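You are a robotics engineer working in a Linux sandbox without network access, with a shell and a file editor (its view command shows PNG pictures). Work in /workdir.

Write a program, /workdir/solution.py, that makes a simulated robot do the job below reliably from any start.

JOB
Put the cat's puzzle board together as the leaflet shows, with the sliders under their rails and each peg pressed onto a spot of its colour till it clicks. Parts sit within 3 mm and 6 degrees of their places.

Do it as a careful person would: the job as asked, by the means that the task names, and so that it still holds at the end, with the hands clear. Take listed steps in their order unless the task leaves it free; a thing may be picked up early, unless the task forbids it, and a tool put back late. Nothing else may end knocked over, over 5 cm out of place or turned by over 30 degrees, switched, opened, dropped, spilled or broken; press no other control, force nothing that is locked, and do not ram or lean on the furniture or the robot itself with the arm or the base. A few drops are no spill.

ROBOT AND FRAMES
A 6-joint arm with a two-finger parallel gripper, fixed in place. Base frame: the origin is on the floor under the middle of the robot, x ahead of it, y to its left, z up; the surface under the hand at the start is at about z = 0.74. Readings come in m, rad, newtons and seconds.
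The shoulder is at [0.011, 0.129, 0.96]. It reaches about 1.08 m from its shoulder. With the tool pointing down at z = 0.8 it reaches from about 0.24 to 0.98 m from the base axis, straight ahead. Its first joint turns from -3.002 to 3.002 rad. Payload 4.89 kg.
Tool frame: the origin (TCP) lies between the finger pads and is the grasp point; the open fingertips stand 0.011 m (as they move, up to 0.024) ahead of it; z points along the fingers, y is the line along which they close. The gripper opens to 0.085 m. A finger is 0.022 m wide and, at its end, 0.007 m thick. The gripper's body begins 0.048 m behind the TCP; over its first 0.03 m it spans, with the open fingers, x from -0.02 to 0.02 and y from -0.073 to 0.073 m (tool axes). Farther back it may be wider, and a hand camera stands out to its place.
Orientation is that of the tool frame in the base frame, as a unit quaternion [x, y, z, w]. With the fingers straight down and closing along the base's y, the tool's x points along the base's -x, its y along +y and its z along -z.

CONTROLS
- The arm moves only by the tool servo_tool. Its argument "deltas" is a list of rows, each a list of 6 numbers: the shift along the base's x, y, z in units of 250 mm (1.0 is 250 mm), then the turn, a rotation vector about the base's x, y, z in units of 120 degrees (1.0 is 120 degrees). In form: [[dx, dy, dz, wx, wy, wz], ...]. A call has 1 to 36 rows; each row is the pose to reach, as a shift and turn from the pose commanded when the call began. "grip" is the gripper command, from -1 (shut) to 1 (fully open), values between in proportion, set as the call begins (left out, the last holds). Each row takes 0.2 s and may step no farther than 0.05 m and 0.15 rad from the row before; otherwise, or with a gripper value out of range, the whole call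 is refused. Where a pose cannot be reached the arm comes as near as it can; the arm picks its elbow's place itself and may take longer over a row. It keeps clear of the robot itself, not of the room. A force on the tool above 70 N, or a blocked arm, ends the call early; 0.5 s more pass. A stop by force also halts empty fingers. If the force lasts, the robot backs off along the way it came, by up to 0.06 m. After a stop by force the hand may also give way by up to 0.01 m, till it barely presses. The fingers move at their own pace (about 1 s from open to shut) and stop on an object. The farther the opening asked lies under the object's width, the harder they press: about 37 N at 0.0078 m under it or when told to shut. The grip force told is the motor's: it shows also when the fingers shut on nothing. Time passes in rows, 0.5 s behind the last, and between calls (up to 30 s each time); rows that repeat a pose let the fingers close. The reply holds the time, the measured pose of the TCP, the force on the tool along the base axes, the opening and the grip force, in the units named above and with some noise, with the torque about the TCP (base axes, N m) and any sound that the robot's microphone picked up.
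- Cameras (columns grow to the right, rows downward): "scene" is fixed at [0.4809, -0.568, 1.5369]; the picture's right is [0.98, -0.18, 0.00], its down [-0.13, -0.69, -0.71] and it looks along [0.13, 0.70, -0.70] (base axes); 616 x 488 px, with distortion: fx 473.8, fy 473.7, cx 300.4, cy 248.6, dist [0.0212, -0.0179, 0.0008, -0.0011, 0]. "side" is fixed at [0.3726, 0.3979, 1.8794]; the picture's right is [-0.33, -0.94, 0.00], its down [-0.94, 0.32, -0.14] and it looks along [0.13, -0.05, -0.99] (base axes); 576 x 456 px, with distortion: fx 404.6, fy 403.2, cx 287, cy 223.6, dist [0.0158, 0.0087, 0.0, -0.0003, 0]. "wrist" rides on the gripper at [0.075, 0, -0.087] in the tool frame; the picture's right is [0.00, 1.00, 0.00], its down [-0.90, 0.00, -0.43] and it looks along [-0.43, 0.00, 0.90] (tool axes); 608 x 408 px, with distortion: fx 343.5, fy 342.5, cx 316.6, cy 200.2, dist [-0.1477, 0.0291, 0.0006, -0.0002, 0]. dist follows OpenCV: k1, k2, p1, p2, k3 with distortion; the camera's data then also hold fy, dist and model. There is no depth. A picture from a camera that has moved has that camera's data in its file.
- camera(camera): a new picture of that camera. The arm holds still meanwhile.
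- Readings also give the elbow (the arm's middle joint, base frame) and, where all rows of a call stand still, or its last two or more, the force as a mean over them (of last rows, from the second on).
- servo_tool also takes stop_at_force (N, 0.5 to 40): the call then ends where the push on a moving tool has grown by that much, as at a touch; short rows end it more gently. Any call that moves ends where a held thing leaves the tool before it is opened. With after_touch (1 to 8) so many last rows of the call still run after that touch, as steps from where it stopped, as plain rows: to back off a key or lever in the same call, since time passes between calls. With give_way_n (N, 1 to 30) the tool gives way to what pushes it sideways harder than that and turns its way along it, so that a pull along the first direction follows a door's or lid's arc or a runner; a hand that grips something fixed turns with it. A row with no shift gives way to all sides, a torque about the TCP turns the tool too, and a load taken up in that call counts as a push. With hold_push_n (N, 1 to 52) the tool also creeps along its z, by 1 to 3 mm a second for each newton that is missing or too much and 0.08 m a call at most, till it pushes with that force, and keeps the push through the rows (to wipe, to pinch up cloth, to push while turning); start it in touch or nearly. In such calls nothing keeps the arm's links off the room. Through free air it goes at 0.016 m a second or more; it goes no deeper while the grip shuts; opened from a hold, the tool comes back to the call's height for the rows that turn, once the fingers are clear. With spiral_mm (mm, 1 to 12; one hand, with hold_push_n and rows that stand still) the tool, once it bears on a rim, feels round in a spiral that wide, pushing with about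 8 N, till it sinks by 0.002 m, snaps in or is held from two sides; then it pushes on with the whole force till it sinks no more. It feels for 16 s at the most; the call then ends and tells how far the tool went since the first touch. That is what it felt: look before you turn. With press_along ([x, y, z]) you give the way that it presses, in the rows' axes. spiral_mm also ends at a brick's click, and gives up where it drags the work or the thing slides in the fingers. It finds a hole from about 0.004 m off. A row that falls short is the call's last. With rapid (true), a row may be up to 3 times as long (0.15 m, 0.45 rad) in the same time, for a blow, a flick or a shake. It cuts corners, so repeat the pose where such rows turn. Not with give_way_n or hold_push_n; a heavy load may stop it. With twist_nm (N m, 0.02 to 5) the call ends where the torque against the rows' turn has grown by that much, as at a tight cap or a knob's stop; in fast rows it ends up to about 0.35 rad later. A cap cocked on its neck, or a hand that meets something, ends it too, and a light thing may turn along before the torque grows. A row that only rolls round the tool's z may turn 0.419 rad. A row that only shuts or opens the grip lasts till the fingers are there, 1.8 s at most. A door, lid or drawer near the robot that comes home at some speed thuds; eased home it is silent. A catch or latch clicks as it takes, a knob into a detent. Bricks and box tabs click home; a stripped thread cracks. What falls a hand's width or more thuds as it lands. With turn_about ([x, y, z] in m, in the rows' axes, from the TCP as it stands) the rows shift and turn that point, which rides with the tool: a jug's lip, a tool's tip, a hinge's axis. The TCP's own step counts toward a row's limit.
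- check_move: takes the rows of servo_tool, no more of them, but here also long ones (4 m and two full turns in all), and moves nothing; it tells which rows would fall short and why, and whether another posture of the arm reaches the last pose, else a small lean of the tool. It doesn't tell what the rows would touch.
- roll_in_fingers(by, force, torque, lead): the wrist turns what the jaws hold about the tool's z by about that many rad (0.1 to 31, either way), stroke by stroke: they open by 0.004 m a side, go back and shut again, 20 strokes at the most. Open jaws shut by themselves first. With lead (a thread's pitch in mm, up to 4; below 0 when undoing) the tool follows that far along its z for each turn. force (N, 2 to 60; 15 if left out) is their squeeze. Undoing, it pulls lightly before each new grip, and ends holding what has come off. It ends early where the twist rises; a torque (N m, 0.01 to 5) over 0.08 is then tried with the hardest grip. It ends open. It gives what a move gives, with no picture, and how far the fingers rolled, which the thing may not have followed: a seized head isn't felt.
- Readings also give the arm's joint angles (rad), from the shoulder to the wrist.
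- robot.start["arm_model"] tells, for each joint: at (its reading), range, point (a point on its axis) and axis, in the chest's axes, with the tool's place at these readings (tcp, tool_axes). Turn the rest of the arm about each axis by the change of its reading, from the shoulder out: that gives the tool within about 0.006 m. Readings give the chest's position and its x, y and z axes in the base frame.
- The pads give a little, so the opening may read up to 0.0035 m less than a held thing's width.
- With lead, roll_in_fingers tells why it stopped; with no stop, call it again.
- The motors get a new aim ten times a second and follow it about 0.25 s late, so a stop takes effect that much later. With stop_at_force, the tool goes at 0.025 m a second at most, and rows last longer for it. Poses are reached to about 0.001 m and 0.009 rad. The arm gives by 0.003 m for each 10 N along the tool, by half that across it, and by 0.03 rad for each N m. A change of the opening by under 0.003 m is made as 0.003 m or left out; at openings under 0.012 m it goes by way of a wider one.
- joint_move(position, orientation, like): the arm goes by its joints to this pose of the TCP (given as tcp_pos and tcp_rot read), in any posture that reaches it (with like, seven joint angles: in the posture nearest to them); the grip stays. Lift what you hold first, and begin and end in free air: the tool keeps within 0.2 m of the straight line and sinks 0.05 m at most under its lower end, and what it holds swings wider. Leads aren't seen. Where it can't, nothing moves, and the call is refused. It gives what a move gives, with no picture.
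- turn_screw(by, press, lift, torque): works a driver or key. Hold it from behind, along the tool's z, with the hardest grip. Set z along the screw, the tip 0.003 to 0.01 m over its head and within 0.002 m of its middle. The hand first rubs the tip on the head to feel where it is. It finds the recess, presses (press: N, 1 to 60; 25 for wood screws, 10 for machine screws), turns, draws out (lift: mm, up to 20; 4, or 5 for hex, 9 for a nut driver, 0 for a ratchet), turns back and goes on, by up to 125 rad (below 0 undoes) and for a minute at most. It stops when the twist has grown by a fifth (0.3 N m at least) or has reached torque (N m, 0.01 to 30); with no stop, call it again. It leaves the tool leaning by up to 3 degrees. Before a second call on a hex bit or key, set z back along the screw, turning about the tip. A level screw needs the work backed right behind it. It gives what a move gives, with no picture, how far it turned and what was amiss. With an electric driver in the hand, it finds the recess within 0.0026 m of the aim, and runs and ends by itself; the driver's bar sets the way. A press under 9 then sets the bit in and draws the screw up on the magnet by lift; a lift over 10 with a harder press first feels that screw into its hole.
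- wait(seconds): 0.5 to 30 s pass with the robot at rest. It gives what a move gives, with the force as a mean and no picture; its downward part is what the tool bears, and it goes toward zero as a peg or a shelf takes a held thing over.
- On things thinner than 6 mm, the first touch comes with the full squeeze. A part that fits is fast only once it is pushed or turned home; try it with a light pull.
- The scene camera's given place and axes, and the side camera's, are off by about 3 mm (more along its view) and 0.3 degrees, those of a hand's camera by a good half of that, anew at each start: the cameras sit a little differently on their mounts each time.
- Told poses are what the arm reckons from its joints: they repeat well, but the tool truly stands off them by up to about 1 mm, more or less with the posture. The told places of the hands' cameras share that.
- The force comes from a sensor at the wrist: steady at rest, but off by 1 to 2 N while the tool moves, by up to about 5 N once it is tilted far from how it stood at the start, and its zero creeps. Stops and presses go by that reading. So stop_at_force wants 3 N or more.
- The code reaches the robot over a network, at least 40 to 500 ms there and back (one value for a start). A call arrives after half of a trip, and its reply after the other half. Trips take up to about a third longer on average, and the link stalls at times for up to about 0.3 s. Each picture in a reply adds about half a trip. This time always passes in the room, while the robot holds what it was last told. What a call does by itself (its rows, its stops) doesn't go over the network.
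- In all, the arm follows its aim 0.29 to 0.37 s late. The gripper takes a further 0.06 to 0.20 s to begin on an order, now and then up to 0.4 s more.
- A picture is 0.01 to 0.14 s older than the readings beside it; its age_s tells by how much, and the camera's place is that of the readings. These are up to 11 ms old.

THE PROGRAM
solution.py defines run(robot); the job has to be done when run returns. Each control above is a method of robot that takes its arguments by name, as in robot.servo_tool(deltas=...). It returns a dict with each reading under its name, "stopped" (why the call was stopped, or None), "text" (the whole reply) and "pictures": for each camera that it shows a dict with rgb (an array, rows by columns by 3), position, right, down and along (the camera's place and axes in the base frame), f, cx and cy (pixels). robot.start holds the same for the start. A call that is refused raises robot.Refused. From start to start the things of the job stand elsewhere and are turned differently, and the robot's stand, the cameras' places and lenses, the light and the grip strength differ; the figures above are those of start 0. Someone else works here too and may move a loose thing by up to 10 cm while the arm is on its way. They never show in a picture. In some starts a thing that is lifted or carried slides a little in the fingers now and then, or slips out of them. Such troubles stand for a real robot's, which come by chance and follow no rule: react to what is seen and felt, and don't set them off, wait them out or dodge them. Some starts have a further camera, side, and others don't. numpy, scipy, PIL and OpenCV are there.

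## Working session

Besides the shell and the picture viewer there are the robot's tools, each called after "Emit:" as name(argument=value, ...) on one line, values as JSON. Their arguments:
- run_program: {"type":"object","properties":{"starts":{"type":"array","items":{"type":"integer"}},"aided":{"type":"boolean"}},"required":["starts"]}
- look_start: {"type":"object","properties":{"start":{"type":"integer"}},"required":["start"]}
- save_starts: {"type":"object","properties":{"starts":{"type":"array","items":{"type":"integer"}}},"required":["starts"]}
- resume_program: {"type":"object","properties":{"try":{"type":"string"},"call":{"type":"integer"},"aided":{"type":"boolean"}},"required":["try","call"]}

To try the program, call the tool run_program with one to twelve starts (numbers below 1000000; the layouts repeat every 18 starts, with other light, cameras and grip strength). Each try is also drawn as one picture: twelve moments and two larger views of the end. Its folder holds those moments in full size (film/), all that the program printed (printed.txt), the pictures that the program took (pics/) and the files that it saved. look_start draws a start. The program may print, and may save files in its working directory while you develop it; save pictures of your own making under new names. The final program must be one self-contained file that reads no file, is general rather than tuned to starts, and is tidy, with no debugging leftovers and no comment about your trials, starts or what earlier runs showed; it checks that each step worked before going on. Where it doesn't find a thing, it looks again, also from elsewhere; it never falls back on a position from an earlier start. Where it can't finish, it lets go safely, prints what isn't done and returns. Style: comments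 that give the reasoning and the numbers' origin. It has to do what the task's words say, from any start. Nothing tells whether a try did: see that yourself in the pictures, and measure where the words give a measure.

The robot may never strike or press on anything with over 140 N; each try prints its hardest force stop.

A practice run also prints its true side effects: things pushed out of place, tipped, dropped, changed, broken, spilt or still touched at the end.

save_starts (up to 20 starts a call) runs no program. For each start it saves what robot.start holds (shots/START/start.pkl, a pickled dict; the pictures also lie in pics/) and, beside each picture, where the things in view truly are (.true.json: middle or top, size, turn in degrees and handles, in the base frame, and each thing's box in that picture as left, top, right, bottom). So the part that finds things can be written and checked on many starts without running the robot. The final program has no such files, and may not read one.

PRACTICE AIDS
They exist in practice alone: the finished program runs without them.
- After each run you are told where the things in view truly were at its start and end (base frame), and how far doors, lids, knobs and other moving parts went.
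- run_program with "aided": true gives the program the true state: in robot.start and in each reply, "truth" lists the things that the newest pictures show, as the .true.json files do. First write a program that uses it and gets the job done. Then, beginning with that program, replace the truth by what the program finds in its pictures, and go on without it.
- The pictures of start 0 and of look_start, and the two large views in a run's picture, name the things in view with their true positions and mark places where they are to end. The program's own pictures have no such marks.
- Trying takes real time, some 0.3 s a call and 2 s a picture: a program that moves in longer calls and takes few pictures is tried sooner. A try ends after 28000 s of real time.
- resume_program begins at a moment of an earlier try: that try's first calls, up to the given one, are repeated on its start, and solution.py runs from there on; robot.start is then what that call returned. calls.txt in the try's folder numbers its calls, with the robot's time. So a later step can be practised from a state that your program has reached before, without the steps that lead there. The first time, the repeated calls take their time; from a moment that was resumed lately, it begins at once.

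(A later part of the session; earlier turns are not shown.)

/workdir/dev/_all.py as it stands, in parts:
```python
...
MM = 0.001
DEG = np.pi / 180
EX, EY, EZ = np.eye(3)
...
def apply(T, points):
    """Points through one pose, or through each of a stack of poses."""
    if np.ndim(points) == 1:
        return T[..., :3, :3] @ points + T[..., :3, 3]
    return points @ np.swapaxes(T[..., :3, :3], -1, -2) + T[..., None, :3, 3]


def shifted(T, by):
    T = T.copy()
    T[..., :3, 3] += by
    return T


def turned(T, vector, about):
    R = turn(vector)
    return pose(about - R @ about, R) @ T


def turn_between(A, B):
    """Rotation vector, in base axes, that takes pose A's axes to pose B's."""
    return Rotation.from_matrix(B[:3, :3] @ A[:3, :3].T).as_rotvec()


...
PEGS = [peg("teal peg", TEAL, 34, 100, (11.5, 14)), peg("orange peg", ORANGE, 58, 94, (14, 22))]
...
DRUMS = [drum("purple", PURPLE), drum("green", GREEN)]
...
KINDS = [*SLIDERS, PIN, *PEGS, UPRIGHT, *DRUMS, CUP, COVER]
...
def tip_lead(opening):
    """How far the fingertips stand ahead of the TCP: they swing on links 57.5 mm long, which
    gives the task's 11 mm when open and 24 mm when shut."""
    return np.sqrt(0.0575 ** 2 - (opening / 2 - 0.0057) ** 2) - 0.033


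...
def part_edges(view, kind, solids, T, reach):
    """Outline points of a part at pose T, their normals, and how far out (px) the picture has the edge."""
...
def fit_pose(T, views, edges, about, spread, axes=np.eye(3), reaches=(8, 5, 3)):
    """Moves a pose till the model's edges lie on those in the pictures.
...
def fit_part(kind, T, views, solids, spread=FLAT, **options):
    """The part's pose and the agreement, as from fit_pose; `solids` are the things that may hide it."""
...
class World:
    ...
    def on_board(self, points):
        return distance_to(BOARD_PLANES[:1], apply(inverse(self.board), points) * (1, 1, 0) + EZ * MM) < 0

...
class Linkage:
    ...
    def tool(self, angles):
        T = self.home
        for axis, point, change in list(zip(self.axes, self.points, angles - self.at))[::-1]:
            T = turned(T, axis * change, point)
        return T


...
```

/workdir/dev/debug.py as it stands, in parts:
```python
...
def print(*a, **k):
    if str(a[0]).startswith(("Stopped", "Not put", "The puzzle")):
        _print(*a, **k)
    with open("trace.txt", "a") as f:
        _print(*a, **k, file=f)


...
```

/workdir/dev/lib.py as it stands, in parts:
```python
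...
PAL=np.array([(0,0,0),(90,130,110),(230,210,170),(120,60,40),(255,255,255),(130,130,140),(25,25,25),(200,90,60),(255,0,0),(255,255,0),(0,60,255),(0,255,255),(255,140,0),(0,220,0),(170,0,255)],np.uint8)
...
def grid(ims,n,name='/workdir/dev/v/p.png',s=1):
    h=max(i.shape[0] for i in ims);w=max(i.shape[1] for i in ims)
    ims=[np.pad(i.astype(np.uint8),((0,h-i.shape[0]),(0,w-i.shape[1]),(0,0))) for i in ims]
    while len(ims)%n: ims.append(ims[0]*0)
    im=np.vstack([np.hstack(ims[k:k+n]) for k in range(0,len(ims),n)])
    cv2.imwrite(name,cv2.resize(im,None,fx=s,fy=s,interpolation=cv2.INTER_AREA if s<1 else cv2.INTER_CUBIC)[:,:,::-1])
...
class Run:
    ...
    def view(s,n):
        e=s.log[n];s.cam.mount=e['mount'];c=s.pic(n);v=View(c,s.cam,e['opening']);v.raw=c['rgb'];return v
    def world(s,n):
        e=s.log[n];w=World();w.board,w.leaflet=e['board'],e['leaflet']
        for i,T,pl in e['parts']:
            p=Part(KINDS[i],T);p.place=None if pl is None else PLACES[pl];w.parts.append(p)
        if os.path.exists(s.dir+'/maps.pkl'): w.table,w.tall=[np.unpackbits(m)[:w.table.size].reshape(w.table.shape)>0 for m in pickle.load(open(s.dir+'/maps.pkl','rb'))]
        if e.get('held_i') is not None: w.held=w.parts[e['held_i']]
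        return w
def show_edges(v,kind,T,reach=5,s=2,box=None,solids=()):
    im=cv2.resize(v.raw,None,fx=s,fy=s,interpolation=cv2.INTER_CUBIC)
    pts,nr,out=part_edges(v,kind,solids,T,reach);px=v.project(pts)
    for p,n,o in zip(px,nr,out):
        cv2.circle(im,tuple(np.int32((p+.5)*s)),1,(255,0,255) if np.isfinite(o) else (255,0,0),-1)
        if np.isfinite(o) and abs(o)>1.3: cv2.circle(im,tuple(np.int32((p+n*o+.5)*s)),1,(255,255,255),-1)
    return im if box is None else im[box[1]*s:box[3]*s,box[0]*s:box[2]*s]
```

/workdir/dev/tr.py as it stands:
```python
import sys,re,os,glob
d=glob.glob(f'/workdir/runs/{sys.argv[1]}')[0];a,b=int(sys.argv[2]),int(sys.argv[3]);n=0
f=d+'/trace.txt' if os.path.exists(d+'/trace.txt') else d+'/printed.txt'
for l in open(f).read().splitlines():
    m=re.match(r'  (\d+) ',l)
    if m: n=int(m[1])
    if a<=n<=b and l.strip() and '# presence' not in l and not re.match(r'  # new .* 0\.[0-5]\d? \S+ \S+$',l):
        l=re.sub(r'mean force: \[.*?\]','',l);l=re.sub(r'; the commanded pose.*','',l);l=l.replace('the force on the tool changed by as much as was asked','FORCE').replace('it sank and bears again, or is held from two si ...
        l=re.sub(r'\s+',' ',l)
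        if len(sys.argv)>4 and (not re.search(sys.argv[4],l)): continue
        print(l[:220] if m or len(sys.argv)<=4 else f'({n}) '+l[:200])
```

```bash
cd /workdir/dev; cat > t9.py <<'E'
from lib import *
import re
np.set_printoptions(precision=1)
def fit_hold(kind,view,hold):
    T=view.tool@hold
    fits=[]
    for pivot in (0,90,180,270):
        best=None
        for slide in (0,7,16):
            pt=apply(view.tool,EZ*(tip_lead(view.opening)-8*MM))
            S=shifted(turned(T,view.tool[:3,1]*pivot*DEG,pt),-EZ*slide*MM)
            F,a=fit_part(kind,S,[view],[],np.array([6*MM,2*MM,6*MM,3*DEG,15*DEG,2*DEG]),axes=view.tool[:3,:3],reaches=(12,8,5,3))
            if best is None or a>best[1]: best=(F,a)
        fits.append(best)
    return T,fits
for d in sorted(glob.glob(f'/workdir/runs/{sys.argv[1]}')):
    if not os.path.exists(d+'/log.pkl'): continue
    R=Run(d.split('/')[-1])
    for n,e in R.log.items():
        if e['held'] and KINDS[e['held'][0]] in PEGS+DRUMS and e['opening']>0.015:
            kind=KINDS[e['held'][0]];hold=e['held'][1]
            v=R.view(n);T=v.tool@hold
            if abs(T[2,2])<0.9 and kind in PEGS: continue
            if v.tool[2,2]>-0.9: continue
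            t0=time.time();T,fits=fit_hold(kind,v,hold);t0=time.time()-t0
            F,a=fits[0]
            A=v.tool[:3,:3]
            c=apply(T,kind.middle)
            ts=[t for t in e['truth'] if kind.name.split()[0] in t['name'] and np.linalg.norm(t['centre']-c)<0.03]
            print(d[-9:],n,kind.name[:6],'d',(apply(F,kind.middle)-c)@A/MM,'r',np.degrees(turn_between(T,F))@A,'a',np.array([f[1] for f in fits]).round(2).tolist(),('true %s %d'%((ts[0]['centre']-c)@A/MM,ts[0]['tilt'])) if ts else '')
E
python t9.py '009_start1[0-4]'
```

```text
9_start10 188 teal p d [-1.7  0.2  1.5] r [-0.   1.7  0. ] a [0.94, 0.61, 0.41, 0.61] true [-0.3 -0.7 -0. ] 0
9_start10 227 teal p d [-2.6  0.2  2.5] r [ 0.2  2.4 -0. ] a [0.94, 0.55, 0.41, 0.59] 
9_start10 281 teal p d [-1.3  0.2  1.5] r [0.2 1.4 0. ] a [0.96, 0.67, 0.4, 0.49] 
9_start10 373 orange d [-20.6  -0.4  28.6] r [-0.3 20.  -0. ] a [0.42, 0.46, 0.44, 0.54] true [-0.  -0.2  1.2] 0
9_start10 428 orange d [-20.8  -0.2  29.2] r [-0.3 17.2  0. ] a [0.57, 0.35, 0.61, 0.57] 
9_start10 468 orange d [-22.2  -0.4  30.7] r [ 0.1 18.8 -0. ] a [0.55, 0.35, 0.49, 0.52] 
9_start10 561 purple d [-0.2 -1.  -0.6] r [-10.2   0.5   0.2] a [0.76, 0.48, 0.76, 0.36] true [-0.2 -1.5 -0.5] 11
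9_start10 582 green  d [-0.6  0.   0.9] r [-0.2 -0.7 -0.5] a [0.52, 0.24, 0.53, 0.24] true [-0.  -0.5  0.4] 0
9_start11 156 teal p d [-2.5  0.1  2.4] r [0.1 3.1 0. ] a [0.9, 0.57, 0.38, 0.44] 
9_start11 194 teal p d [-1.6  0.1  1.6] r [ 0.3  0.8 -0. ] a [0.89, 0.62, 0.45, 0.55] 
9_start11 248 teal p d [-2.6  0.1  2.8] r [-0.1  2.3 -0. ] a [0.96, 0.64, 0.44, 0.57] true [ 0.6 -1.6  0.1] 0
9_start11 288 orange d [-19.7   0.6  27.4] r [ 1.4 16.   0. ] a [0.64, 0.4, 0.44, 0.57] 
9_start11 358 orange d [-18.2   0.7  26.1] r [ 0.  12.8 -0. ] a [0.48, 0.39, 0.57, 0.39] true [-0.9 -1.  -0.6] 0
9_start11 412 orange d [-20.2   0.6  28.7] r [ 1.1 15.7  0. ] a [0.64, 0.37, 0.56, 0.56] 
9_start11 515 purple d [ 0.7  0.  -0.4] r [ 0.3  0.  -0.1] a [0.75, 0.27, 0.75, 0.33] true [ 0.2 -0.6 -0.1] 0
9_start11 537 green  d [ 0.9  0.1 -0.5] r [-0.1 -0.  -0.1] a [0.71, 0.21, 0.71, 0.2] true [ 0.3 -0.2 -0.6] 0
9_start11 673 purple d [ 0.5  0.  -0.5] r [-0.   0.5 -0.1] a [0.79, 0.34, 0.79, 0.3] true [-0.6 -0.8  0.3] 0
9_start12 165 teal p d [-1.7  0.1  0.6] r [ 0.5 -0.5 -0. ] a [0.85, 0.82, 0.46, 0.52] 
9_start12 220 teal p d [-3.1  0.   2. ] r [0.4 1.8 0. ] a [0.89, 0.65, 0.39, 0.55] true [-1.4 -0.5 -0.2] 0
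9_start12 281 teal p d [-3.1  0.1  1.8] r [-0.1  3.4  0. ] a [0.94, 0.92, 0.44, 0.37] 
9_start12 333 orange d [-22.6   0.1  31.2] r [ 1.7 17.  -0. ] a [0.42, 0.24, 0.44, 0.52] true [-0.5 -1.  -0. ] 0
9_start12 370 orange d [-22.2   0.4  30.7] r [ 0.7 17.3 -0. ] a [0.52, 0.34, 0.54, 0.56] 
9_start13 150 teal p d [-0.3 -0.1  0.1] r [ 0.  -0.5  0. ] a [0.88, 0.63, 0.38, 0.59] true [-0.1 -0.4  0.1] 0
9_start13 205 teal p d [-1.3 -0.2  0.9] r [-0.3  1.4 -0. ] a [0.91, 0.59, 0.44, 0.54] 
9_start13 259 teal p d [-7.6 -0.2 28.8] r [ -0.6 -20.5   0. ] a [0.54, 0.34, 0.84, 0.52] 
9_start14 172 teal p d [-2.4  0.1  2.8] r [-0.   2.7  0. ] a [0.92, 0.58, 0.38, 0.52] 
9_start14 225 teal p d [-2.   0.1  2.6] r [0.1 2.3 0. ] a [0.93, 0.86, 0.48, 0.53] true [-0.2  1.   0.4] 0
9_start14 280 teal p d [-2.2  0.   1.7] r [-0.5  2.5 -0. ] a [0.85, 0.65, 0.47, 0.3] 
9_start14 320 orange d [-12.8   1.2  18. ] r [ 1.4  9.7 -0. ] a [0.42, 0.27, 0.52, 0.47] true [-0.7  0.8  0.1] 0
9_start14 357 orange d [-9.3  1.  15.2] r [ 1.3  4.2 -0. ] a [0.5, 0.36, 0.55, 0.47] 
9_start14 411 orange d [-8.8  1.  13.5] r [0.7 5.  0. ] a [0.57, 0.39, 0.58, 0.5] 
9_start14 511 purple d [-0.4  0.1 -0.3] r [-0.2  0.3 -0.1] a [0.72, 0.25, 0.72, 0.33] true [-0.1  0.1 -0.2] 0
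9_start14 553 green  d [-0.8 -0.   0.1] r [ 0.5 -0.1 -0.1] a [0.72, 0.62, 0.73, 0.72] true [-0.8 -0.5 -0.5] 0
9_start14 568 green  d [-0.6  0.1  0. ] r [0.  0.1 0. ] a [0.73, 0.19, 0.73, 0.25] true [-1.  -0.6  0.3] 0
```

```bash
cd /workdir/dev; python - <<'E'
from lib import *
ims=[]
for run,ns in (('009_start10',(188,373)),('009_start14',(320,511)),('009_start13',(259,)),('009_start12',(333,))):
    R=Run(run)
    for n in ns:
        e=R.log[n];v=R.view(n);kind=KINDS[e['held'][0]]
        box=(210,130,420,408)
        ims.append(show_edges(v,kind,v.tool@e['held'][1],box=box))
        if n in (373,320): ims.append(cv2.resize(PAL[v.labels][box[1]:box[3],box[0]:box[2]],None,fx=2,fy=2,interpolation=cv2.INTER_NEAREST))
grid(ims,4)
E
```

```text
(no output)
```

View /workdir/dev/v/p.png

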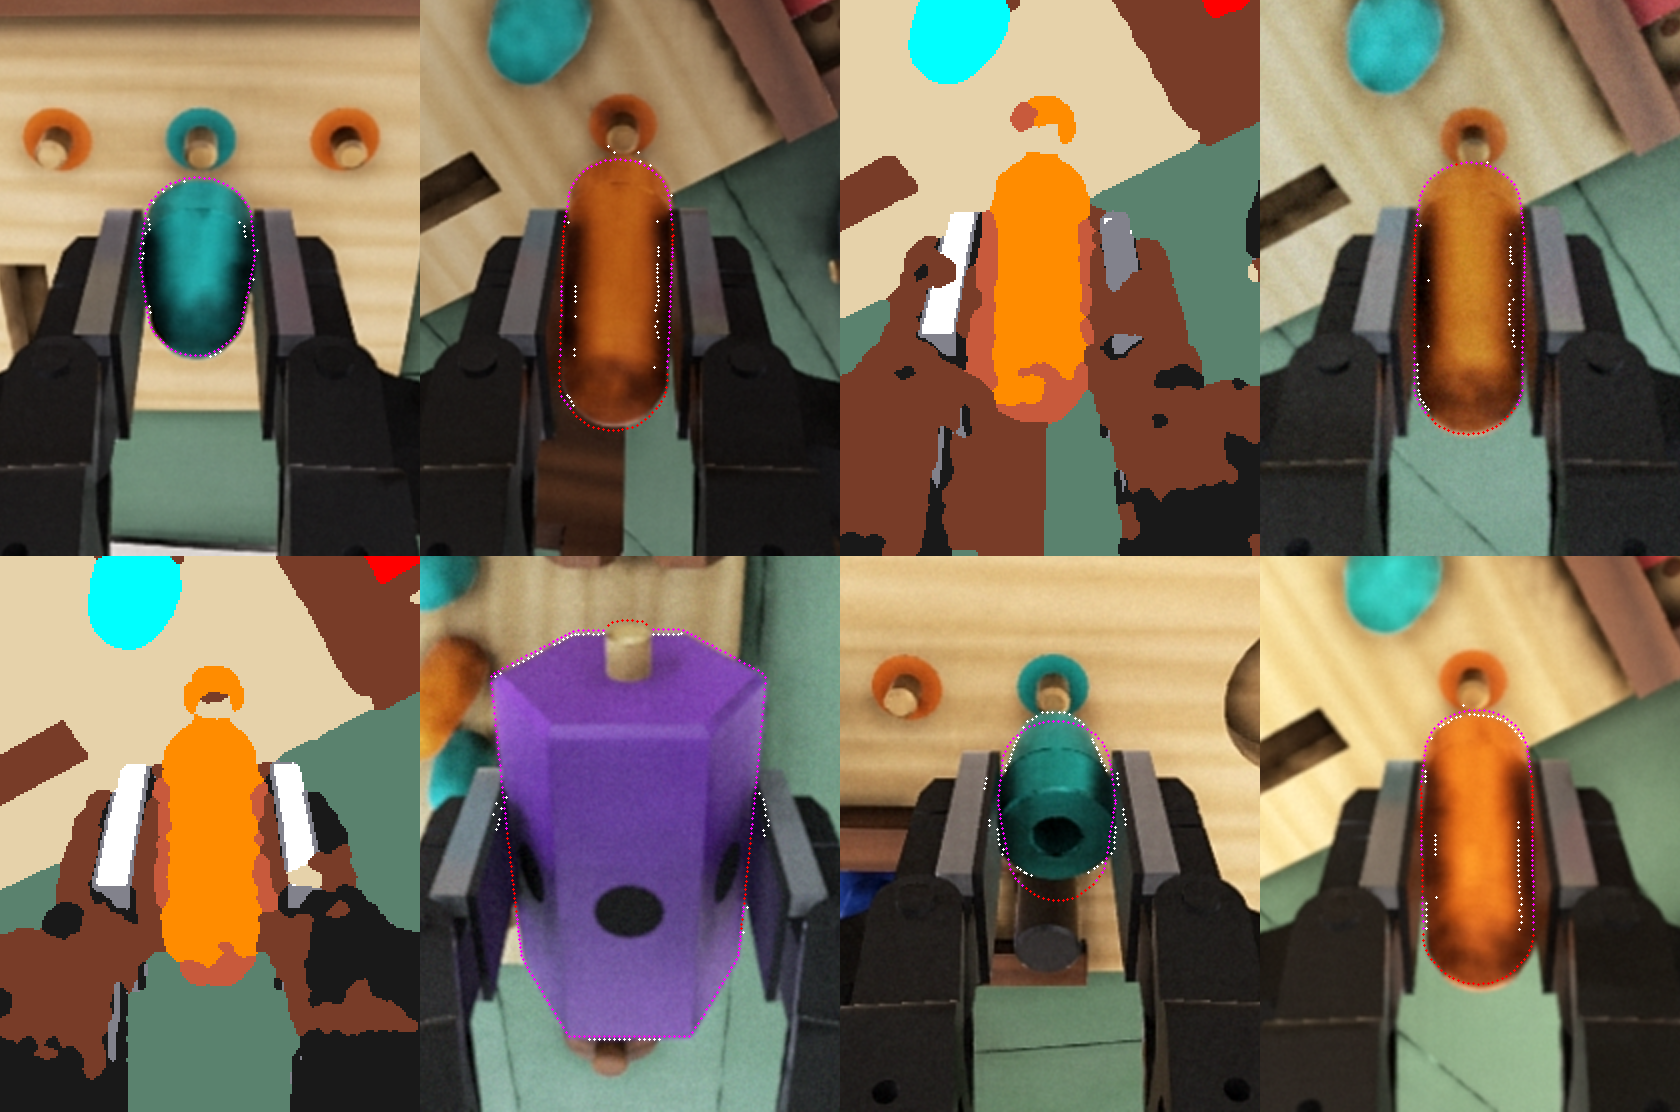

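```bash
cd /workdir/dev; python - <<'E'
import re,glob,numpy as np,collections
A=collections.defaultdict(list)
for d in sorted(glob.glob('/workdir/runs/009_start*')):
    for l in open(d+'/trace.txt'):
        m=re.match(r'  # judge (.*?) d=\[(.*?)\] r=\[(.*?)\] (\S+) (\S+)',l)
        if m:
            k=m[1].split()[-1]
            A[k].append((float(m[4]),d[-7:],float(m[5])))
for k,v in A.items():
    a=np.array([x[0] for x in v]);print(k,len(a),np.percentile(a,[0,1,5,25,50,90]).round(2),sorted(v)[:8])
print(sorted(x for x in A['drum'] if x[1] not in('start11',))[:14])
E
cat t6.py | head -40
```

```text
slider 233 [0.48 0.55 0.63 0.75 0.81 0.97] [(0.48, '_start5', 1.19), (0.48, '_start6', 0.09), (0.53, '_start6', 1.3), (0.58, '_start2', -0.02), (0.59, 'start11', -1.26), (0.6, '_start5', -0.81), (0.6, 'start12', -0.21), (0.61, 'start14', 0.29)]
pin 74 [0.53 0.56 0.61 0.64 0.67 0.73] [(0.53, 'start13', 0.41), (0.57, '_start0', 0.08), (0.57, '_start2', -0.01), (0.61, '_start6', 0.51), (0.61, 'start13', 0.02), (0.61, 'start13', 0.5), (0.62, '_start0', -0.62), (0.62, '_start0', -0.36)]
upright 114 [0.43 0.44 0.49 0.64 0.76 0.9 ] [(0.43, '_start8', 1.09), (0.44, '_start5', 0.48), (0.45, '_start4', 0.55), (0.46, '_start2', -0.18), (0.47, 'start14', 0.16), (0.48, 'start16', 2.38), (0.49, '_start2', 0.45), (0.49, '_start5', 0.87)]
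drum 60 [0.11 0.12 0.19 0.25 0.77 0.86] [(0.11, 'start11', 6.39), (0.12, 'start11', 29.86), (0.17, 'start10', -4.06), (0.19, 'start11', -8.04), (0.2, 'start11', -6.68), (0.2, 'start11', 0.05), (0.21, 'start11', 0.63), (0.23, 'start10', -3.79)]
cup 21 [0.4  0.41 0.44 0.99 0.99 1.  ] [(0.4, '_start0', -5.82), (0.44, '_start0', -6.02), (0.9, '_start2', -0.3), (0.99, '_start2', -0.23), (0.99, '_start4', -0.1), (0.99, '_start4', 0.22), (0.99, '_start5', -0.19), (0.99, '_start5', 0.36)]
cover 71 [0.54 0.57 0.61 0.68 0.75 0.84] [(0.54, 'start10', -0.3), (0.58, '_start8', -0.68), (0.59, 'start11', -0.22), (0.61, '_start2', -0.69), (0.61, 'start11', -0.3), (0.62, 'start11', 0.29), (0.64, 'start11', 0.2), (0.65, '_start2', -0.36)]
[(0.17, 'start10', -4.06), (0.23, 'start10', -3.79), (0.68, 'start14', 0.18), (0.73, '_start0', -0.27), (0.74, '_start2', -0.15), (0.74, 'start14', 1.4), (0.75, '_start8', 0.57), (0.75, 'start14', 0.83), (0.76, 'start10', -0.74), (0.77, '_start0', 0.53), (0.77, '_start2', 0.03), (0.77, '_start6', 0.05), (0.77, 'start16', -0.8), (0.78, '_start2', 0.19)]
from lib import *
import multiprocessing as mp
def groups(R):
    ns=sorted(R.log);g=[];out=[]
    for n in ns:
        if g and n-g[-1]>2: out.append(g);g=[]
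        g.append(n)
    out.append(g)
    return [g for g in out[1:] if len(g) in(2,3)]
def one(name):
    R=Run(name);out=[];lim={'008_start0':612,'008_start11':214,'008_start14':395}.get(name,9999)
    for g in groups(R):
        if g[-1]>lim or R.log[g[-1]]['held']: continue
        nxt=[n for n in sorted(R.log) if n>g[-1]]
        w=R.world(nxt[0] if nxt else g[-1]);w0=R.world(g[-1]);views=[R.view(n) for n in g]
        if w.held: w.parts.remove(w.held);w.held=None
        T,a,c=fit_board(w0.board,views,w.pieces())
        if a<.6: continue
        for p in w.parts:
            if p.place: p.pose=T@p.place.pose
        w.board=T
        done=[PLACES.index(p.place) for p in w.parts if p.place]
        for p in [p for p in w.parts if p.place]:
            vs=[v for v in views if v.pixel_size(p.middle)<1.2*MM]
            if p.kind is CUP and any(q.kind is COVER and q.place for q in w.parts): continue
            pr=w.presence(p,vs)
            if pr is not None: out.append(('in',name[9:],g[-1],p.kind.name.split()[-1],pr,p.kind not in PEGS and w.stand_off(p,vs)[1]))
        for pl in w.open_places():
            if PLACES.index(pl)<=max(done,default=-1)+1: continue
            p=Part(pl.kind,T@pl.pose,pl);vs=[v for v in views if v.pixel_size(p.middle)<1.2*MM];pr=w.presence(p,vs)
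            if pr is not None: out.append(('out',name[9:],g[-1],p.kind.name.split()[-1],pr))
    return out
if __name__=='__main__':
    names=[d.split('/')[-1] for d in sorted(glob.glob(f'/workdir/runs/{sys.argv[1]}_*'))]
    res=sum(mp.Pool(2).map(one,names),[]);pickle.dump(res,open('v/seat.pkl','wb'))
    P=lambda x,q:np.percentile(x,q).round(2).tolist()
    for k in 'slider pin peg upright drum cup cover'.split():
        a=[r for r in res if r[3]==k and r[0]=='in'];b=[r for r in res if r[3]==k and r[0]=='out']
        print(k,len(a),len(b),'in',P([r[4] for r in a],[0,5,50]),'out',P([r[4] for r in b],[50,95,100]),'false out',[r[1:3] for r in a if r[5]])
```

```bash
cd /workdir/dev; cp -r src src_009; cat > t9.py <<'E'
from lib import *
import re
import multiprocessing as mp
np.set_printoptions(precision=1)
def fit_held(kind,T,view):
    view.labels[view.labels==CLAY]=ORANGE
    def ends(view,at,reach):
        points,normals,out=part_edges(view,kind,[],at,reach)
        keep=abs(normals[:,1])>0.5
        return points[keep],normals[keep],out[keep]
    axes=view.tool[:3,:3];pads=apply(view.tool,EZ*(tip_lead(view.opening)-8*MM))
    spread=np.array([.4*MM,.4*MM,.3*MM,(5 if kind in DRUMS else .2)*DEG,.3*DEG,.2*DEG])
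    out=[]
    for swing in (0,-8,8,-18,18,-35,35,-60,60,-90,90,-135,135,180):
        for slide in (0,6,12,18):
            S=shifted(turned(T,axes[:,1]*swing*DEG,pads),-EZ*slide*MM)
            F,a,c=fit_pose(S,[view],ends,kind.middle,spread,axes=axes,reaches=(10,6,3))
            out.append((a,swing,slide,F,c))
    return out
def one(d):
    R=Run(d.split('/')[-1]);res=[]
    for n,e in R.log.items():
        if e['held'] and KINDS[e['held'][0]] in PEGS+DRUMS and e['opening']>0.015:
            kind=KINDS[e['held'][0]];hold=e['held'][1]
            v=R.view(n);T=v.tool@hold
            if abs(T[2,2])<0.9 and kind in PEGS: continue
            if v.tool[2,2]>-0.9 or not R.world(n).on_board(T[:3,3]): continue
            t0=time.time();fits=fit_held(kind,T,v);t0=time.time()-t0
            a,_,_,F,cnt=fits[0];b=max(fits[1:],key=lambda f:f[0])
            A=v.tool[:3,:3]
            c=apply(T,kind.middle)
            ts=[t for t in e['truth'] or [] if kind.name.split()[0] in t['name'] and np.linalg.norm(t['centre']-c)<0.03]
            res.append(' '.join(map(str,(d[-9:].replace('start',''),n,kind.name[:3],(apply(F,kind.middle)-c)@A/MM,np.degrees(turn_between(T,F))@A[:,:2],round(a,2),cnt,'alt',round(b[0],2),b[1:3],('true %s %d'%((ts[0]['centre']-c)@A/MM,ts[0]['tilt'])) if ts else '','!!' if b[0]>a+.1 else ''))))
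    return res
if __name__=='__main__':
    for r in sum(mp.Pool(2).map(one,[d for d in sorted(glob.glob(f'/workdir/runs/{sys.argv[1]}')) if os.path.exists(d+'/log.pkl')]),[]): print(r)
E
time python t9.py '009_start*' > v/t9.txt; wc -l v/t9.txt; cat v/t9.txt | sed 's/  */ /g' | head -100
```

```text
94 v/t9.txt
09_0 204 tea [-0. -0.1 0.5] [-0. -0.1] 0.89 47 alt 0.89 (8, 6) 
09_0 243 tea [-0.2 -0.1 0.5] [-0. -0.1] 1.0 43 alt 0.98 (8, 6) 
09_0 334 tea [ 0.3 -0.1 0.5] [ 0. -0.1] 1.0 43 alt 1.0 (8, 6) true [1.5 0.7 0.5] 0 
09_0 388 ora [ 0.3 -0.1 0.4] [-0. -0.] 0.96 49 alt 0.89 (0, 6) 
09_0 429 ora [ 0.1 -0.2 0.5] [-0.1 -0.2] 0.9 48 alt 0.87 (0, 6) true [ 1.1 0.3 -0. ] 0 
09_0 490 ora [ 0.7 -0.1 1.2] [-0. -0.2] 0.98 47 alt 0.98 (0, 6) 
09_0 574 pur [ 0.6 -0.1 0.1] [ 0.1 -0.1] 0.92 124 alt 0.93 (180, 0) true [ 0.2 1.2 -0.2] 0 
09_0 597 gre [-0.5 -0.2 0.1] [-0.2 -0.1] 0.93 122 alt 0.93 (0, 6) true [ 0.5 -0.2 -0.2] 0 
9_10 188 tea [-0.5 0.3 -0. ] [ 0. -0.1] 1.0 43 alt 1.0 (8, 6) true [-0.3 -0.7 -0. ] 0 
9_10 227 tea [-0.7 0.3 0.1] [ 0. -0.1] 1.0 43 alt 1.0 (8, 6) 
9_10 281 tea [-0.3 0.3 0.2] [ 0. -0.1] 1.0 43 alt 1.0 (8, 6) 
9_10 373 ora [0.3 0.2 0.5] [-0. -0.1] 0.94 47 alt 0.78 (0, 6) true [-0. -0.2 1.2] 0 
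9_10 428 ora [-0.1 0.2 -0.4] [0. 0.1] 0.77 47 alt 0.57 (0, 6) 
9_10 468 ora [-0.2 0.4 -0.2] [0.1 0. ] 0.87 47 alt 0.58 (8, 6) 
9_10 561 pur [-0.2 -1.1 -0.4] [-10.5 -0.1] 0.9 92 alt 0.89 (180, 18) true [-0.2 -1.5 -0.5] 11 
9_10 582 gre [-0.6 0.5 0.5] [-1.8 0.1] 0.9 96 alt 0.86 (180, 0) true [-0. -0.5 0.4] 0 
9_11 156 tea [-0.5 0.1 -0.1] [ 0. -0.] 0.85 47 alt 0.86 (8, 6) 
9_11 194 tea [-0.7 0. 0.3] [-0. -0.2] 1.0 43 alt 0.9 (8, 6) 
9_11 248 tea [-0.7 0. 0.3] [-0. -0.2] 1.0 43 alt 1.0 (8, 6) true [ 0.6 -1.6 0.1] 0 
9_11 288 ora [-0.3 0.1 -0.1] [ 0.1 -0. ] 0.96 47 alt 0.62 (0, 6) 
9_11 358 ora [-0.5 -0. -0.2] [-0. -0.1] 0.83 47 alt 0.63 (0, 6) true [-0.9 -1. -0.6] 0 
9_11 412 ora [-0.4 0.1 0.1] [-0. -0.1] 0.91 47 alt 0.87 (0, 6) 
9_11 515 pur [ 0.6 0.1 -0.3] [ 0.2 -0.2] 0.89 102 alt 0.92 (180, 0) true [ 0.2 -0.6 -0.1] 0 
9_11 537 gre [ 0.8 0.1 -0.3] [-0.2 -0.2] 0.84 121 alt 0.82 (0, 6) true [ 0.3 -0.2 -0.6] 0 
9_11 673 pur [ 0.3 0.1 -0.2] [-0.2 -0. ] 0.99 91 alt 0.99 (180, 0) true [-0.6 -0.8 0.3] 0 
9_12 165 tea [-1.4 0.1 0.2] [ 0. -0.2] 0.98 47 alt 1.0 (8, 6) 
9_12 220 tea [-1.5 0. -0.1] [ 0. -0.2] 1.0 45 alt 0.7 (0, 6) true [-1.4 -0.5 -0.2] 0 
9_12 281 tea [-1.1 0. -0.5] [ 0. -0.] 1.0 48 alt 1.0 (8, 6) 
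9_12 333 ora [-0.8 0.2 -0.2] [ 0.2 -0.1] 0.98 49 alt 0.79 (0, 6) true [-0.5 -1. -0. ] 0 
9_12 370 ora [-0.7 0.1 -0.4] [ 0.1 -0. ] 0.78 49 alt 0.57 (8, 6) 
9_13 150 tea [-0.3 -0.1 0.2] [-0. -0.1] 1.0 47 alt 1.0 (8, 6) true [-0.1 -0.4 0.1] 0 
9_13 205 tea [-0.4 -0.1 -0.3] [-0. 0.] 1.0 43 alt 0.98 (8, 6) 
9_13 259 tea [ 1.1 -0. 2. ] [-0. -0.2] 0.37 41 alt 1.0 (180, 6) !!
9_14 172 tea [-0.5 0.1 0.3] [ 0. -0.1] 1.0 43 alt 0.76 (8, 6) 
9_14 225 tea [-0.3 0.1 0.3] [ 0. -0.1] 1.0 43 alt 1.0 (8, 6) true [-0.2 1. 0.4] 0 
9_14 280 tea [-0.6 -0. -0.2] [-0. -0.] 1.0 47 alt 1.0 (8, 6) 
9_14 320 ora [-0.3 0.2 0.4] [ 0.1 -0.2] 0.87 47 alt 0.76 (0, 6) true [-0.7 0.8 0.1] 0 
9_14 357 ora [-0.1 0.1 0.3] [-0. -0.1] 0.94 47 alt 0.87 (0, 6) 
9_14 411 ora [-0.3 0.1 -0.1] [-0. -0.1] 0.91 47 alt 0.78 (0, 6) 
9_14 511 pur [-0.5 0.1 -0.1] [-0.1 -0.1] 0.92 120 alt 0.92 (180, 0) true [-0.1 0.1 -0.2] 0 
9_14 568 gre [-0.6 0.1 0.1] [-0. -0.] 0.92 120 alt 0.92 (180, 0) true [-1. -0.6 0.3] 0 
9_16 156 tea [-0.8 -0.2 -0.2] [ 0. -0.] 1.0 42 alt 0.95 (8, 6) 
9_16 212 tea [-0.7 -0.2 -0.1] [-0. -0.1] 1.0 42 alt 0.88 (8, 6) 
9_16 265 tea [-0.6 -0.2 -0.4] [-0. 0.] 0.98 44 alt 0.95 (8, 6) true [-0.4 0.8 0. ] 0 
9_16 304 ora [-0.8 -0.2 -0.3] [ 0. -0.1] 0.89 47 alt 0.76 (0, 6) true [-1.8 -0. 0.1] 0 
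9_16 342 ora [-0.4 -0.2 -0.2] [-0. -0.] 0.91 47 alt 0.76 (0, 6) 
9_16 381 ora [-0.7 -0.3 -0.3] [-0.1 -0. ] 0.87 46 alt 0.8 (0, 6) 
9_16 469 pur [-0.3 -0.3 -0.1] [-0.7 -0.1] 0.87 103 alt 0.9 (180, 0) true [-1.4 -0.1 -0.6] 0 
9_16 489 gre [-0.5 -0.2 0.1] [-0.2 -0. ] 0.89 121 alt 0.91 (180, 0) true [-1.3 -0.2 -0.5] 0 
09_2 136 tea [-0.5 0. -0.4] [ 0. -0.] 0.78 46 alt 0.77 (8, 6) 
09_2 207 tea [0. 0. 0.] [0. 0.] 0.0 40 alt 0.22 (-135, 18) !!
09_2 213 tea [0. 0. 0.] [0. 0.] 0.0 44 alt 0.1 (-18, 0) 
09_2 215 tea [0. 0. 0.] [0. 0.] 0.0 40 alt 0.0 (0, 6) 
09_2 217 tea [0. 0. 0.] [0. 0.] 0.0 40 alt 0.0 (0, 6) 
09_2 241 tea [-1.1 0. 0. ] [ 0. -0.2] 1.0 45 alt 1.0 (8, 6) 
09_2 297 tea [-0.6 -0.1 -0.2] [-0. -0.] 0.85 46 alt 0.86 (8, 6) 
09_2 352 tea [-0.9 0. -0.6] [0. 0.] 1.0 46 alt 0.95 (8, 6) true [-1.3 -0.1 -0.1] 0 
09_2 405 ora [-0.3 0. -0.3] [0.1 0. ] 0.87 46 alt 0.82 (0, 6) true [-0.6 -0.2 -0.1] 0 
09_2 459 ora [-0.5 -0. -0.3] [ 0. -0.] 0.89 47 alt 0.8 (0, 6) 
09_2 498 ora [-0.6 0. -0.3] [ 0. -0.1] 0.89 47 alt 0.78 (0, 6) 
09_2 582 pur [ 0.2 -0. 0.5] [ 0.6 -0. ] 0.91 120 alt 0.92 (180, 0) true [-0.2 0.5 1.3] 1 
09_2 602 gre [-0.2 0. -0.3] [ 0.1 -0.1] 0.9 119 alt 0.92 (180, 0) true [-0.9 -0.2 0.2] 1 
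09_4 152 tea [0.4 0. 0.1] [-0. 0.] 1.0 42 alt 1.0 (8, 6) true [ 1.5 -0.2 -0.1] 0 
09_4 207 tea [0.4 0. 0.2] [-0. 0.] 1.0 44 alt 1.0 (8, 6) 
09_4 264 tea [ 0.4 0.1 -0.1] [0. 0.1] 1.0 48 alt 0.98 (8, 6) 
09_4 303 ora [ 0.3 0.1 -0.3] [0. 0.2] 0.9 49 alt 0.7 (0, 6) 
09_4 342 ora [ 0.3 0.1 -0.2] [0. 0.2] 0.92 49 alt 0.7 (0, 6) true [ 2. -0.3 0.2] 0 
09_4 381 ora [ 0.3 0.2 -0.2] [0.2 0.1] 0.9 49 alt 0.61 (35, 6) 
09_4 467 pur [ 0.9 0.1 -0.2] [-0.2 -0.2] 0.89 122 alt 0.88 (0, 6) true [ 1.6 0.3 -0.3] 0 
09_4 487 gre [ 0.7 0.1 -0.1] [-0.2 -0.1] 0.75 121 alt 0.76 (180, 0) true [ 1.6 0.1 -0.2] 0 
09_5 158 tea [-0.1 0.5 -0.2] [-0. 0.] 0.89 45 alt 0.9 (8, 6) 
09_5 199 tea [-0.5 0.6 0. ] [ 0. -0.1] 1.0 40 alt 1.0 (8, 6) true [ 0.7 0. -0.6] 0 
09_5 254 tea [-0.4 0.5 0.2] [ 0. -0.1] 1.0 40 alt 0.98 (8, 6) 
09_5 308 ora [-0.2 0.5 -0.2] [-0. 0.] 0.93 45 alt 0.77 (0, 6) true [-0.3 -0.2 0.1] 0 
09_5 347 ora [-0.2 0.6 -0.2] [0.1 0. ] 0.91 45 alt 0.66 (0, 6) 
09_5 387 ora [0.4 0.6 0.7] [ 0.1 -0.2] 0.96 45 alt 0.93 (0, 6) 
09_5 504 pur [ 0.3 0.5 -0.2] [ 0. -0.1] 0.82 117 alt 0.84 (0, 6) true [0.8 0.1 0.3] 0 
09_5 524 gre [-0.4 0.5 0.1] [-0.6 -0.1] 0.9 116 alt 0.9 (0, 6) true [ 0.4 -0.2 -0.3] 1 
09_6 178 tea [ 0.3 -0.4 0.1] [0. 0.] 0.92 48 alt 0.93 (18, 12) 
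09_6 234 tea [ 0.1 -0.4 0.2] [ 0. -0.] 1.0 43 alt 1.0 (8, 6) true [0.9 1.1 0.1] 0 
09_6 289 tea [ 0.4 -0.4 -0.2] [-0. 0.1] 1.0 48 alt 1.0 (8, 0) 
09_6 331 ora [ 0.2 -0.4 -0. ] [-0. 0.] 0.91 47 alt 0.89 (0, 6) 
09_6 372 ora [ 0.7 -0.5 -0. ] [-0.1 0.1] 0.85 48 alt 0.64 (0, 6) 
09_6 426 ora [ 0.6 -0.4 -0. ] [-0. 0.1] 0.91 47 alt 0.85 (0, 6) true [2.4 0.2 0.1] 0 
09_6 511 pur [-0.2 -0.5 0.2] [ 0.1 -0.1] 0.92 124 alt 0.93 (0, 6) true [ 0.8 -0.1 0.4] 0 
09_6 531 gre [-1.4 -0.4 -0.3] [-0.1 -0.1] 0.91 124 alt 0.89 (0, 6) true [-2. 0.3 -0.1] 0 
09_8 213 tea [-0.3 0.6 0.6] [-0. -0.2] 1.0 46 alt 1.0 (8, 6) true [ 0.5 0.5 -0.1] 0 
09_8 252 tea [-0.3 0.6 0.4] [ 0. -0.1] 1.0 43 alt 1.0 (8, 6) 
09_8 292 tea [-0.6 0.7 0.3] [ 0.1 -0.2] 1.0 43 alt 0.93 (8, 6) 
09_8 331 ora [-0.4 0.7 0.1] [ 0.1 -0.1] 0.91 47 alt 0.82 (0, 6) true [-0.2 -0.3 -0.1] 0 
09_8 371 ora [-0.1 0.6 0.1] [ 0. -0.1] 0.86 49 alt 0.87 (0, 6) 
09_8 411 ora [-0.2 0.7 0.2] [ 0.1 -0.1] 0.9 48 alt 0.85 (0, 6) 
09_8 510 pur [0.4 0.6 0.1] [-0.2 -0.1] 0.91 104 alt 0.92 (180, 0) true [-0.2 0.2 0.3] 0 
09_8 530 gre [0.1 0.6 0.2] [-0. -0.1] 0.92 122 alt 0.92 (0, 6) true [0.7 0.5 0.1] 0 
real	0m30.118s
user	0m38.067s
sys	0m0.563s
```

```bash
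cd /workdir/dev; python tr.py 009_start2 124 156 | grep -v 'rows [0-9]* {grip: 1.0}' | cut -c1-170 | head -40; python tr.py 009_start2 194 222 | grep -v 'rows [0-9]* {grip: 1.0}' | cut -c1-170|head -32; python - <<'E'
from lib import *
R=Run('009_start2')
print(sorted(n for n in R.log if 120<n<235))
ns=[n for n in sorted(R.log) if 130<n<156][:3]+[n for n in sorted(R.log) if 185<n<210][-3:]
print(ns)
grid([R.view(n).raw for n in ns],3,s=0.8)
E
```

```text
 124 t=223.0 rows 2 p=[ 671.7 -173.6 791.3] F=[0.5, -0.3, -1.1] o=33.6/0.1 
== teal peg t=223.0 call 124 cost 0.2 w 22 tilt 0>0 last True at [ 686. -182. 740.]
 125 t=224.8 rows 3 p=[ 671.4 -173.8 863.3] F=[1.6, -1.2, -1.9] o=33.6/0.0 
 127 t=229.7 rows 3 p=[ 685.8 -181.4 835.6] F=[0.6, -1.1, 0.0] o=84.9/0.1 
 128 picture
 # pick teal peg d=[-0. 0.4 0. ] r=[-0. 0. -0.]
 129 t=231.8 rows 1 {grip: -0.25} p=[ 685.8 -181.4 835.8] F=[0.7, -1.2, 0.0] o=32.1/0.0 
 130 t=232.7 rows 1 p=[ 685.8 -181.9 799.6] F=[-0.7, -0.9, 0.0] o=32.1/0.1 
 131 t=234.8 rows 7 {saf: 7} p=[ 686.1 -181.7 766. ] F=[-0.1, -0.7, -0.9] o=32.1/0.0 
 132 t=236.2 rows 1 {grip: -1.0} p=[ 686.1 -181.7 766. ] F=[0.3, -0.7, -1.0] o=21.6/40.1 
 133 t=237.3 rows 2 p=[ 685.8 -181.5 797.8] F=[0.2, -0.7, -0.8] o=21.6/39.6 
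 134 t=240.9 rows 14 p=[823.4 159.4 838.2] F=[0.4, -0.8, -0.6] o=21.6/39.9 
 135 t=242.0 rows 2 p=[823.9 159.4 829.1] F=[0.5, -1.9, 0.0] o=21.6/39.2 
 136 picture
 # TRUE held teal peg d=[-166.9 -447.6 -70.1] in tool [-450.6 -158.5 70.1] tilt 100 for 0
 # board d=[ 0. -0. 0.] r=[0. 0. 0.] 0.98 109.0
 137 t=243.5 rows 1 p=[823.9 159.4 829.2] F=[0.7, -1.5, 0.4] o=21.6/40.0 
 138 t=246.3 rows 10 {saf: 6} p=[823.5 159.4 787.6] F=[1.2, -1.1, 0.5] o=19.2/35.5 row 10: FORCE
 # touch d=[-0.3 0.2 -2.4] r=[-0. 0. -0.]
 139 t=254.3 rows 10 {hold_push_n: 15, spiral_mm: 3} p=[820.9 157.2 787.6] F=[0.1, -1.4, 1.8] o=19.5/35.2 | went: [-0.003, -0.0023, 0.0] | row 10: SANK
 # pushed d=[-2.9 -2. -2.4] r=[-0. -0.8 -0.9]
 140 t=255.4 rows 2 {saf: 40} p=[821. 157.1 787.6] F=[-4.8, -1.7, 17.5] o=19.5/35.7 
 # pressed False d=[-2.8 -2.1 -2.4] r=[-0. -0.8 -0.9]
 141 t=257.2 rows 1 {grip: -0.26} p=[821.3 157. 787.3] F=[0.8, -1.1, 1.4] o=32.4/2.8 
 142 t=258.3 rows 2 p=[820.8 157.1 802.6] F=[0.2, -0.4, 0.0] o=31.5/1.6 
 143 t=259.2 rows 1 p=[820.8 156.9 812.5] F=[0.4, -1.3, 0.1] o=31.5/1.4 
 144 t=260.2 rows 1 p=[823.1 159.2 847.2] F=[0.5, -1.5, -1.1] o=31.5/0.9 
 145 t=261.5 rows 1 {grip: -1.0} p=[823.2 159.2 847.4] F=[0.5, -1.5, -1.2] o=31.5/25.5 
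 146 t=263.6 rows 7 {saf: 6} p=[823.3 159.2 817.3] F=[0.4, -1.2, -0.5] o=31.5/25.6 
 # head d=[-0.1 -0.2 -4.9] r=[0. 0. 0.]
 # head pressed False d=[-0.1 -0.2 -4.9] r=[0. 0. 0.]
 147 t=264.8 rows 2 p=[823.6 159.4 841.9] F=[-0.3, -2.3, -0.3] o=31.5/25.3 
 148 t=265.7 rows 1 p=[823. 159.2 864.6] F=[0.2, -0.8, -1.1] o=31.5/25.3 
 150 t=269.0 rows 2 p=[819.8 164.6 865.9] F=[0.3, -0.8, -0.1] o=85.2/0.0 
 151 picture
 153 picture
 # board d=[-2.1 -1. 0. ] r=[0. 0. 0.3] 0.98 477.0
Setback: the teal peg doesnt sit in its place
 154 t=274.7 rows 4 p=[819.3 154.2 940.2] F=[0.2, -1.7, -0.1] o=85.2/0.1 
 156 picture
 194 t=345.1 rows 1 {grip: -0.21} p=[ 701.1 -190.4 767.5] F=[-0.4, 0.3, 1.1] o=33.3/0.0 
 195 t=346.3 rows 2 p=[ 700.9 -190.2 792.3] F=[-0.1, 0.0, 0.5] o=33.3/0.0 
== teal peg t=346.3 call 195 cost 0.3 w 22 tilt 0>0 last True at [ 686. -182. 740.]
 196 t=348.1 rows 3 p=[ 701.2 -190.3 863.1] F=[-0.4, 0.7, 0.6] o=33.3/0.1 
 198 t=352.3 rows 3 p=[ 686.3 -182.1 841.7] F=[0.7, -0.6, -0.9] o=85.2/0.1 
 199 picture
 # pick teal peg d=[-0.1 0.6 -0. ] r=[-0. 0. 0.]
 200 t=354.4 rows 1 {grip: -0.25} p=[ 686.2 -182.2 841.7] F=[0.6, -0.8, -1.1] o=31.5/0.1 
 201 t=355.8 rows 2 p=[ 685.3 -181.3 799.1] F=[1.0, -1.4, -0.4] o=31.5/0.1 
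 202 t=357.7 rows 6 {saf: 7} p=[ 686.2 -181.3 772.5] F=[0.5, -0.3, -0.1] o=31.5/0.0 
 203 t=359.2 rows 1 {grip: -1.0} p=[ 686.2 -181.3 772.5] F=[0.6, -0.4, -0.2] o=21.6/39.5 
 204 t=360.4 rows 2 p=[ 686.1 -181.3 804.3] F=[0.2, -2.0, -1.3] o=21.6/39.6 
 205 t=363.5 rows 11 p=[821.4 159.1 848.6] F=[-0.6, -0.7, -0.3] o=19.2/36.9 
 206 t=364.6 rows 2 p=[821.5 159. 836.1] F=[0.1, -1.0, -0.3] o=19.2/35.8 
 207 picture
 # TRUE held teal peg d=[-164.3 -447. -70.6] in tool [ 158.5 -449.1 70.6] tilt 100 for 0
 # board d=[-0.2 0.1 0. ] r=[0. 0. 0.1] 0.95 161.0
 208 t=365.9 rows 1 p=[821.6 159. 835. ] F=[0.4, -1.3, -0.2] o=19.2/36.6 
 209 t=368.7 rows 10 {saf: 6} p=[820.7 158.6 787.8] F=[0.1, -0.8, 1.7] o=19.2/35.7 
Setback: the teal peg meets nothing at its place
 210 t=370.4 rows 5 {saf: 4} p=[820.7 158.9 807.1] F=[-0.1, -0.2, -0.6] o=19.2/35.9 
 211 t=372.1 rows 5 p=[820.6 158.8 906.5] F=[0.6, -1.0, -0.6] o=19.2/35.9 
 212 t=375.1 rows 11 p=[786.7 6.2 942. ] F=[1.4, -0.4, -0.5] o=19.2/35.3 
 213 picture
 # TRUE held teal peg d=[-129.6 -294. -176.5] in tool [319.5 -34.2 176.5] tilt 100 for 0
 214 t=378.9 rows 14 p=[761.4 87.3 941.8] F=[0.0, -0.4, -0.9] o=19.5/35.1 
 215 picture
 # TRUE held teal peg d=[-104.2 -375.4 -176.3] in tool [ -63.6 -384.4 176.3] tilt 100 for 0
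 216 t=382.4 rows 13 p=[839.2 120.4 942.2] F=[0.7, -1.1, -0.5] o=19.5/34.5 
 217 picture
 # TRUE held teal peg d=[-182.3 -408.6 -176.7] in tool [-446.3 -32.3 176.7] tilt 100 for 0
 # board d=[ 0.2 -0.5 0. ] r=[ 0. 0. -0.1] 0.85 663.0
[121, 128, 136, 151, 153, 156, 158, 160, 162, 164, 166, 168, 176, 183, 192, 199, 207, 213, 215, 217, 219, 225, 227, 229, 232]
[136, 151, 153, 192, 199, 207]
```

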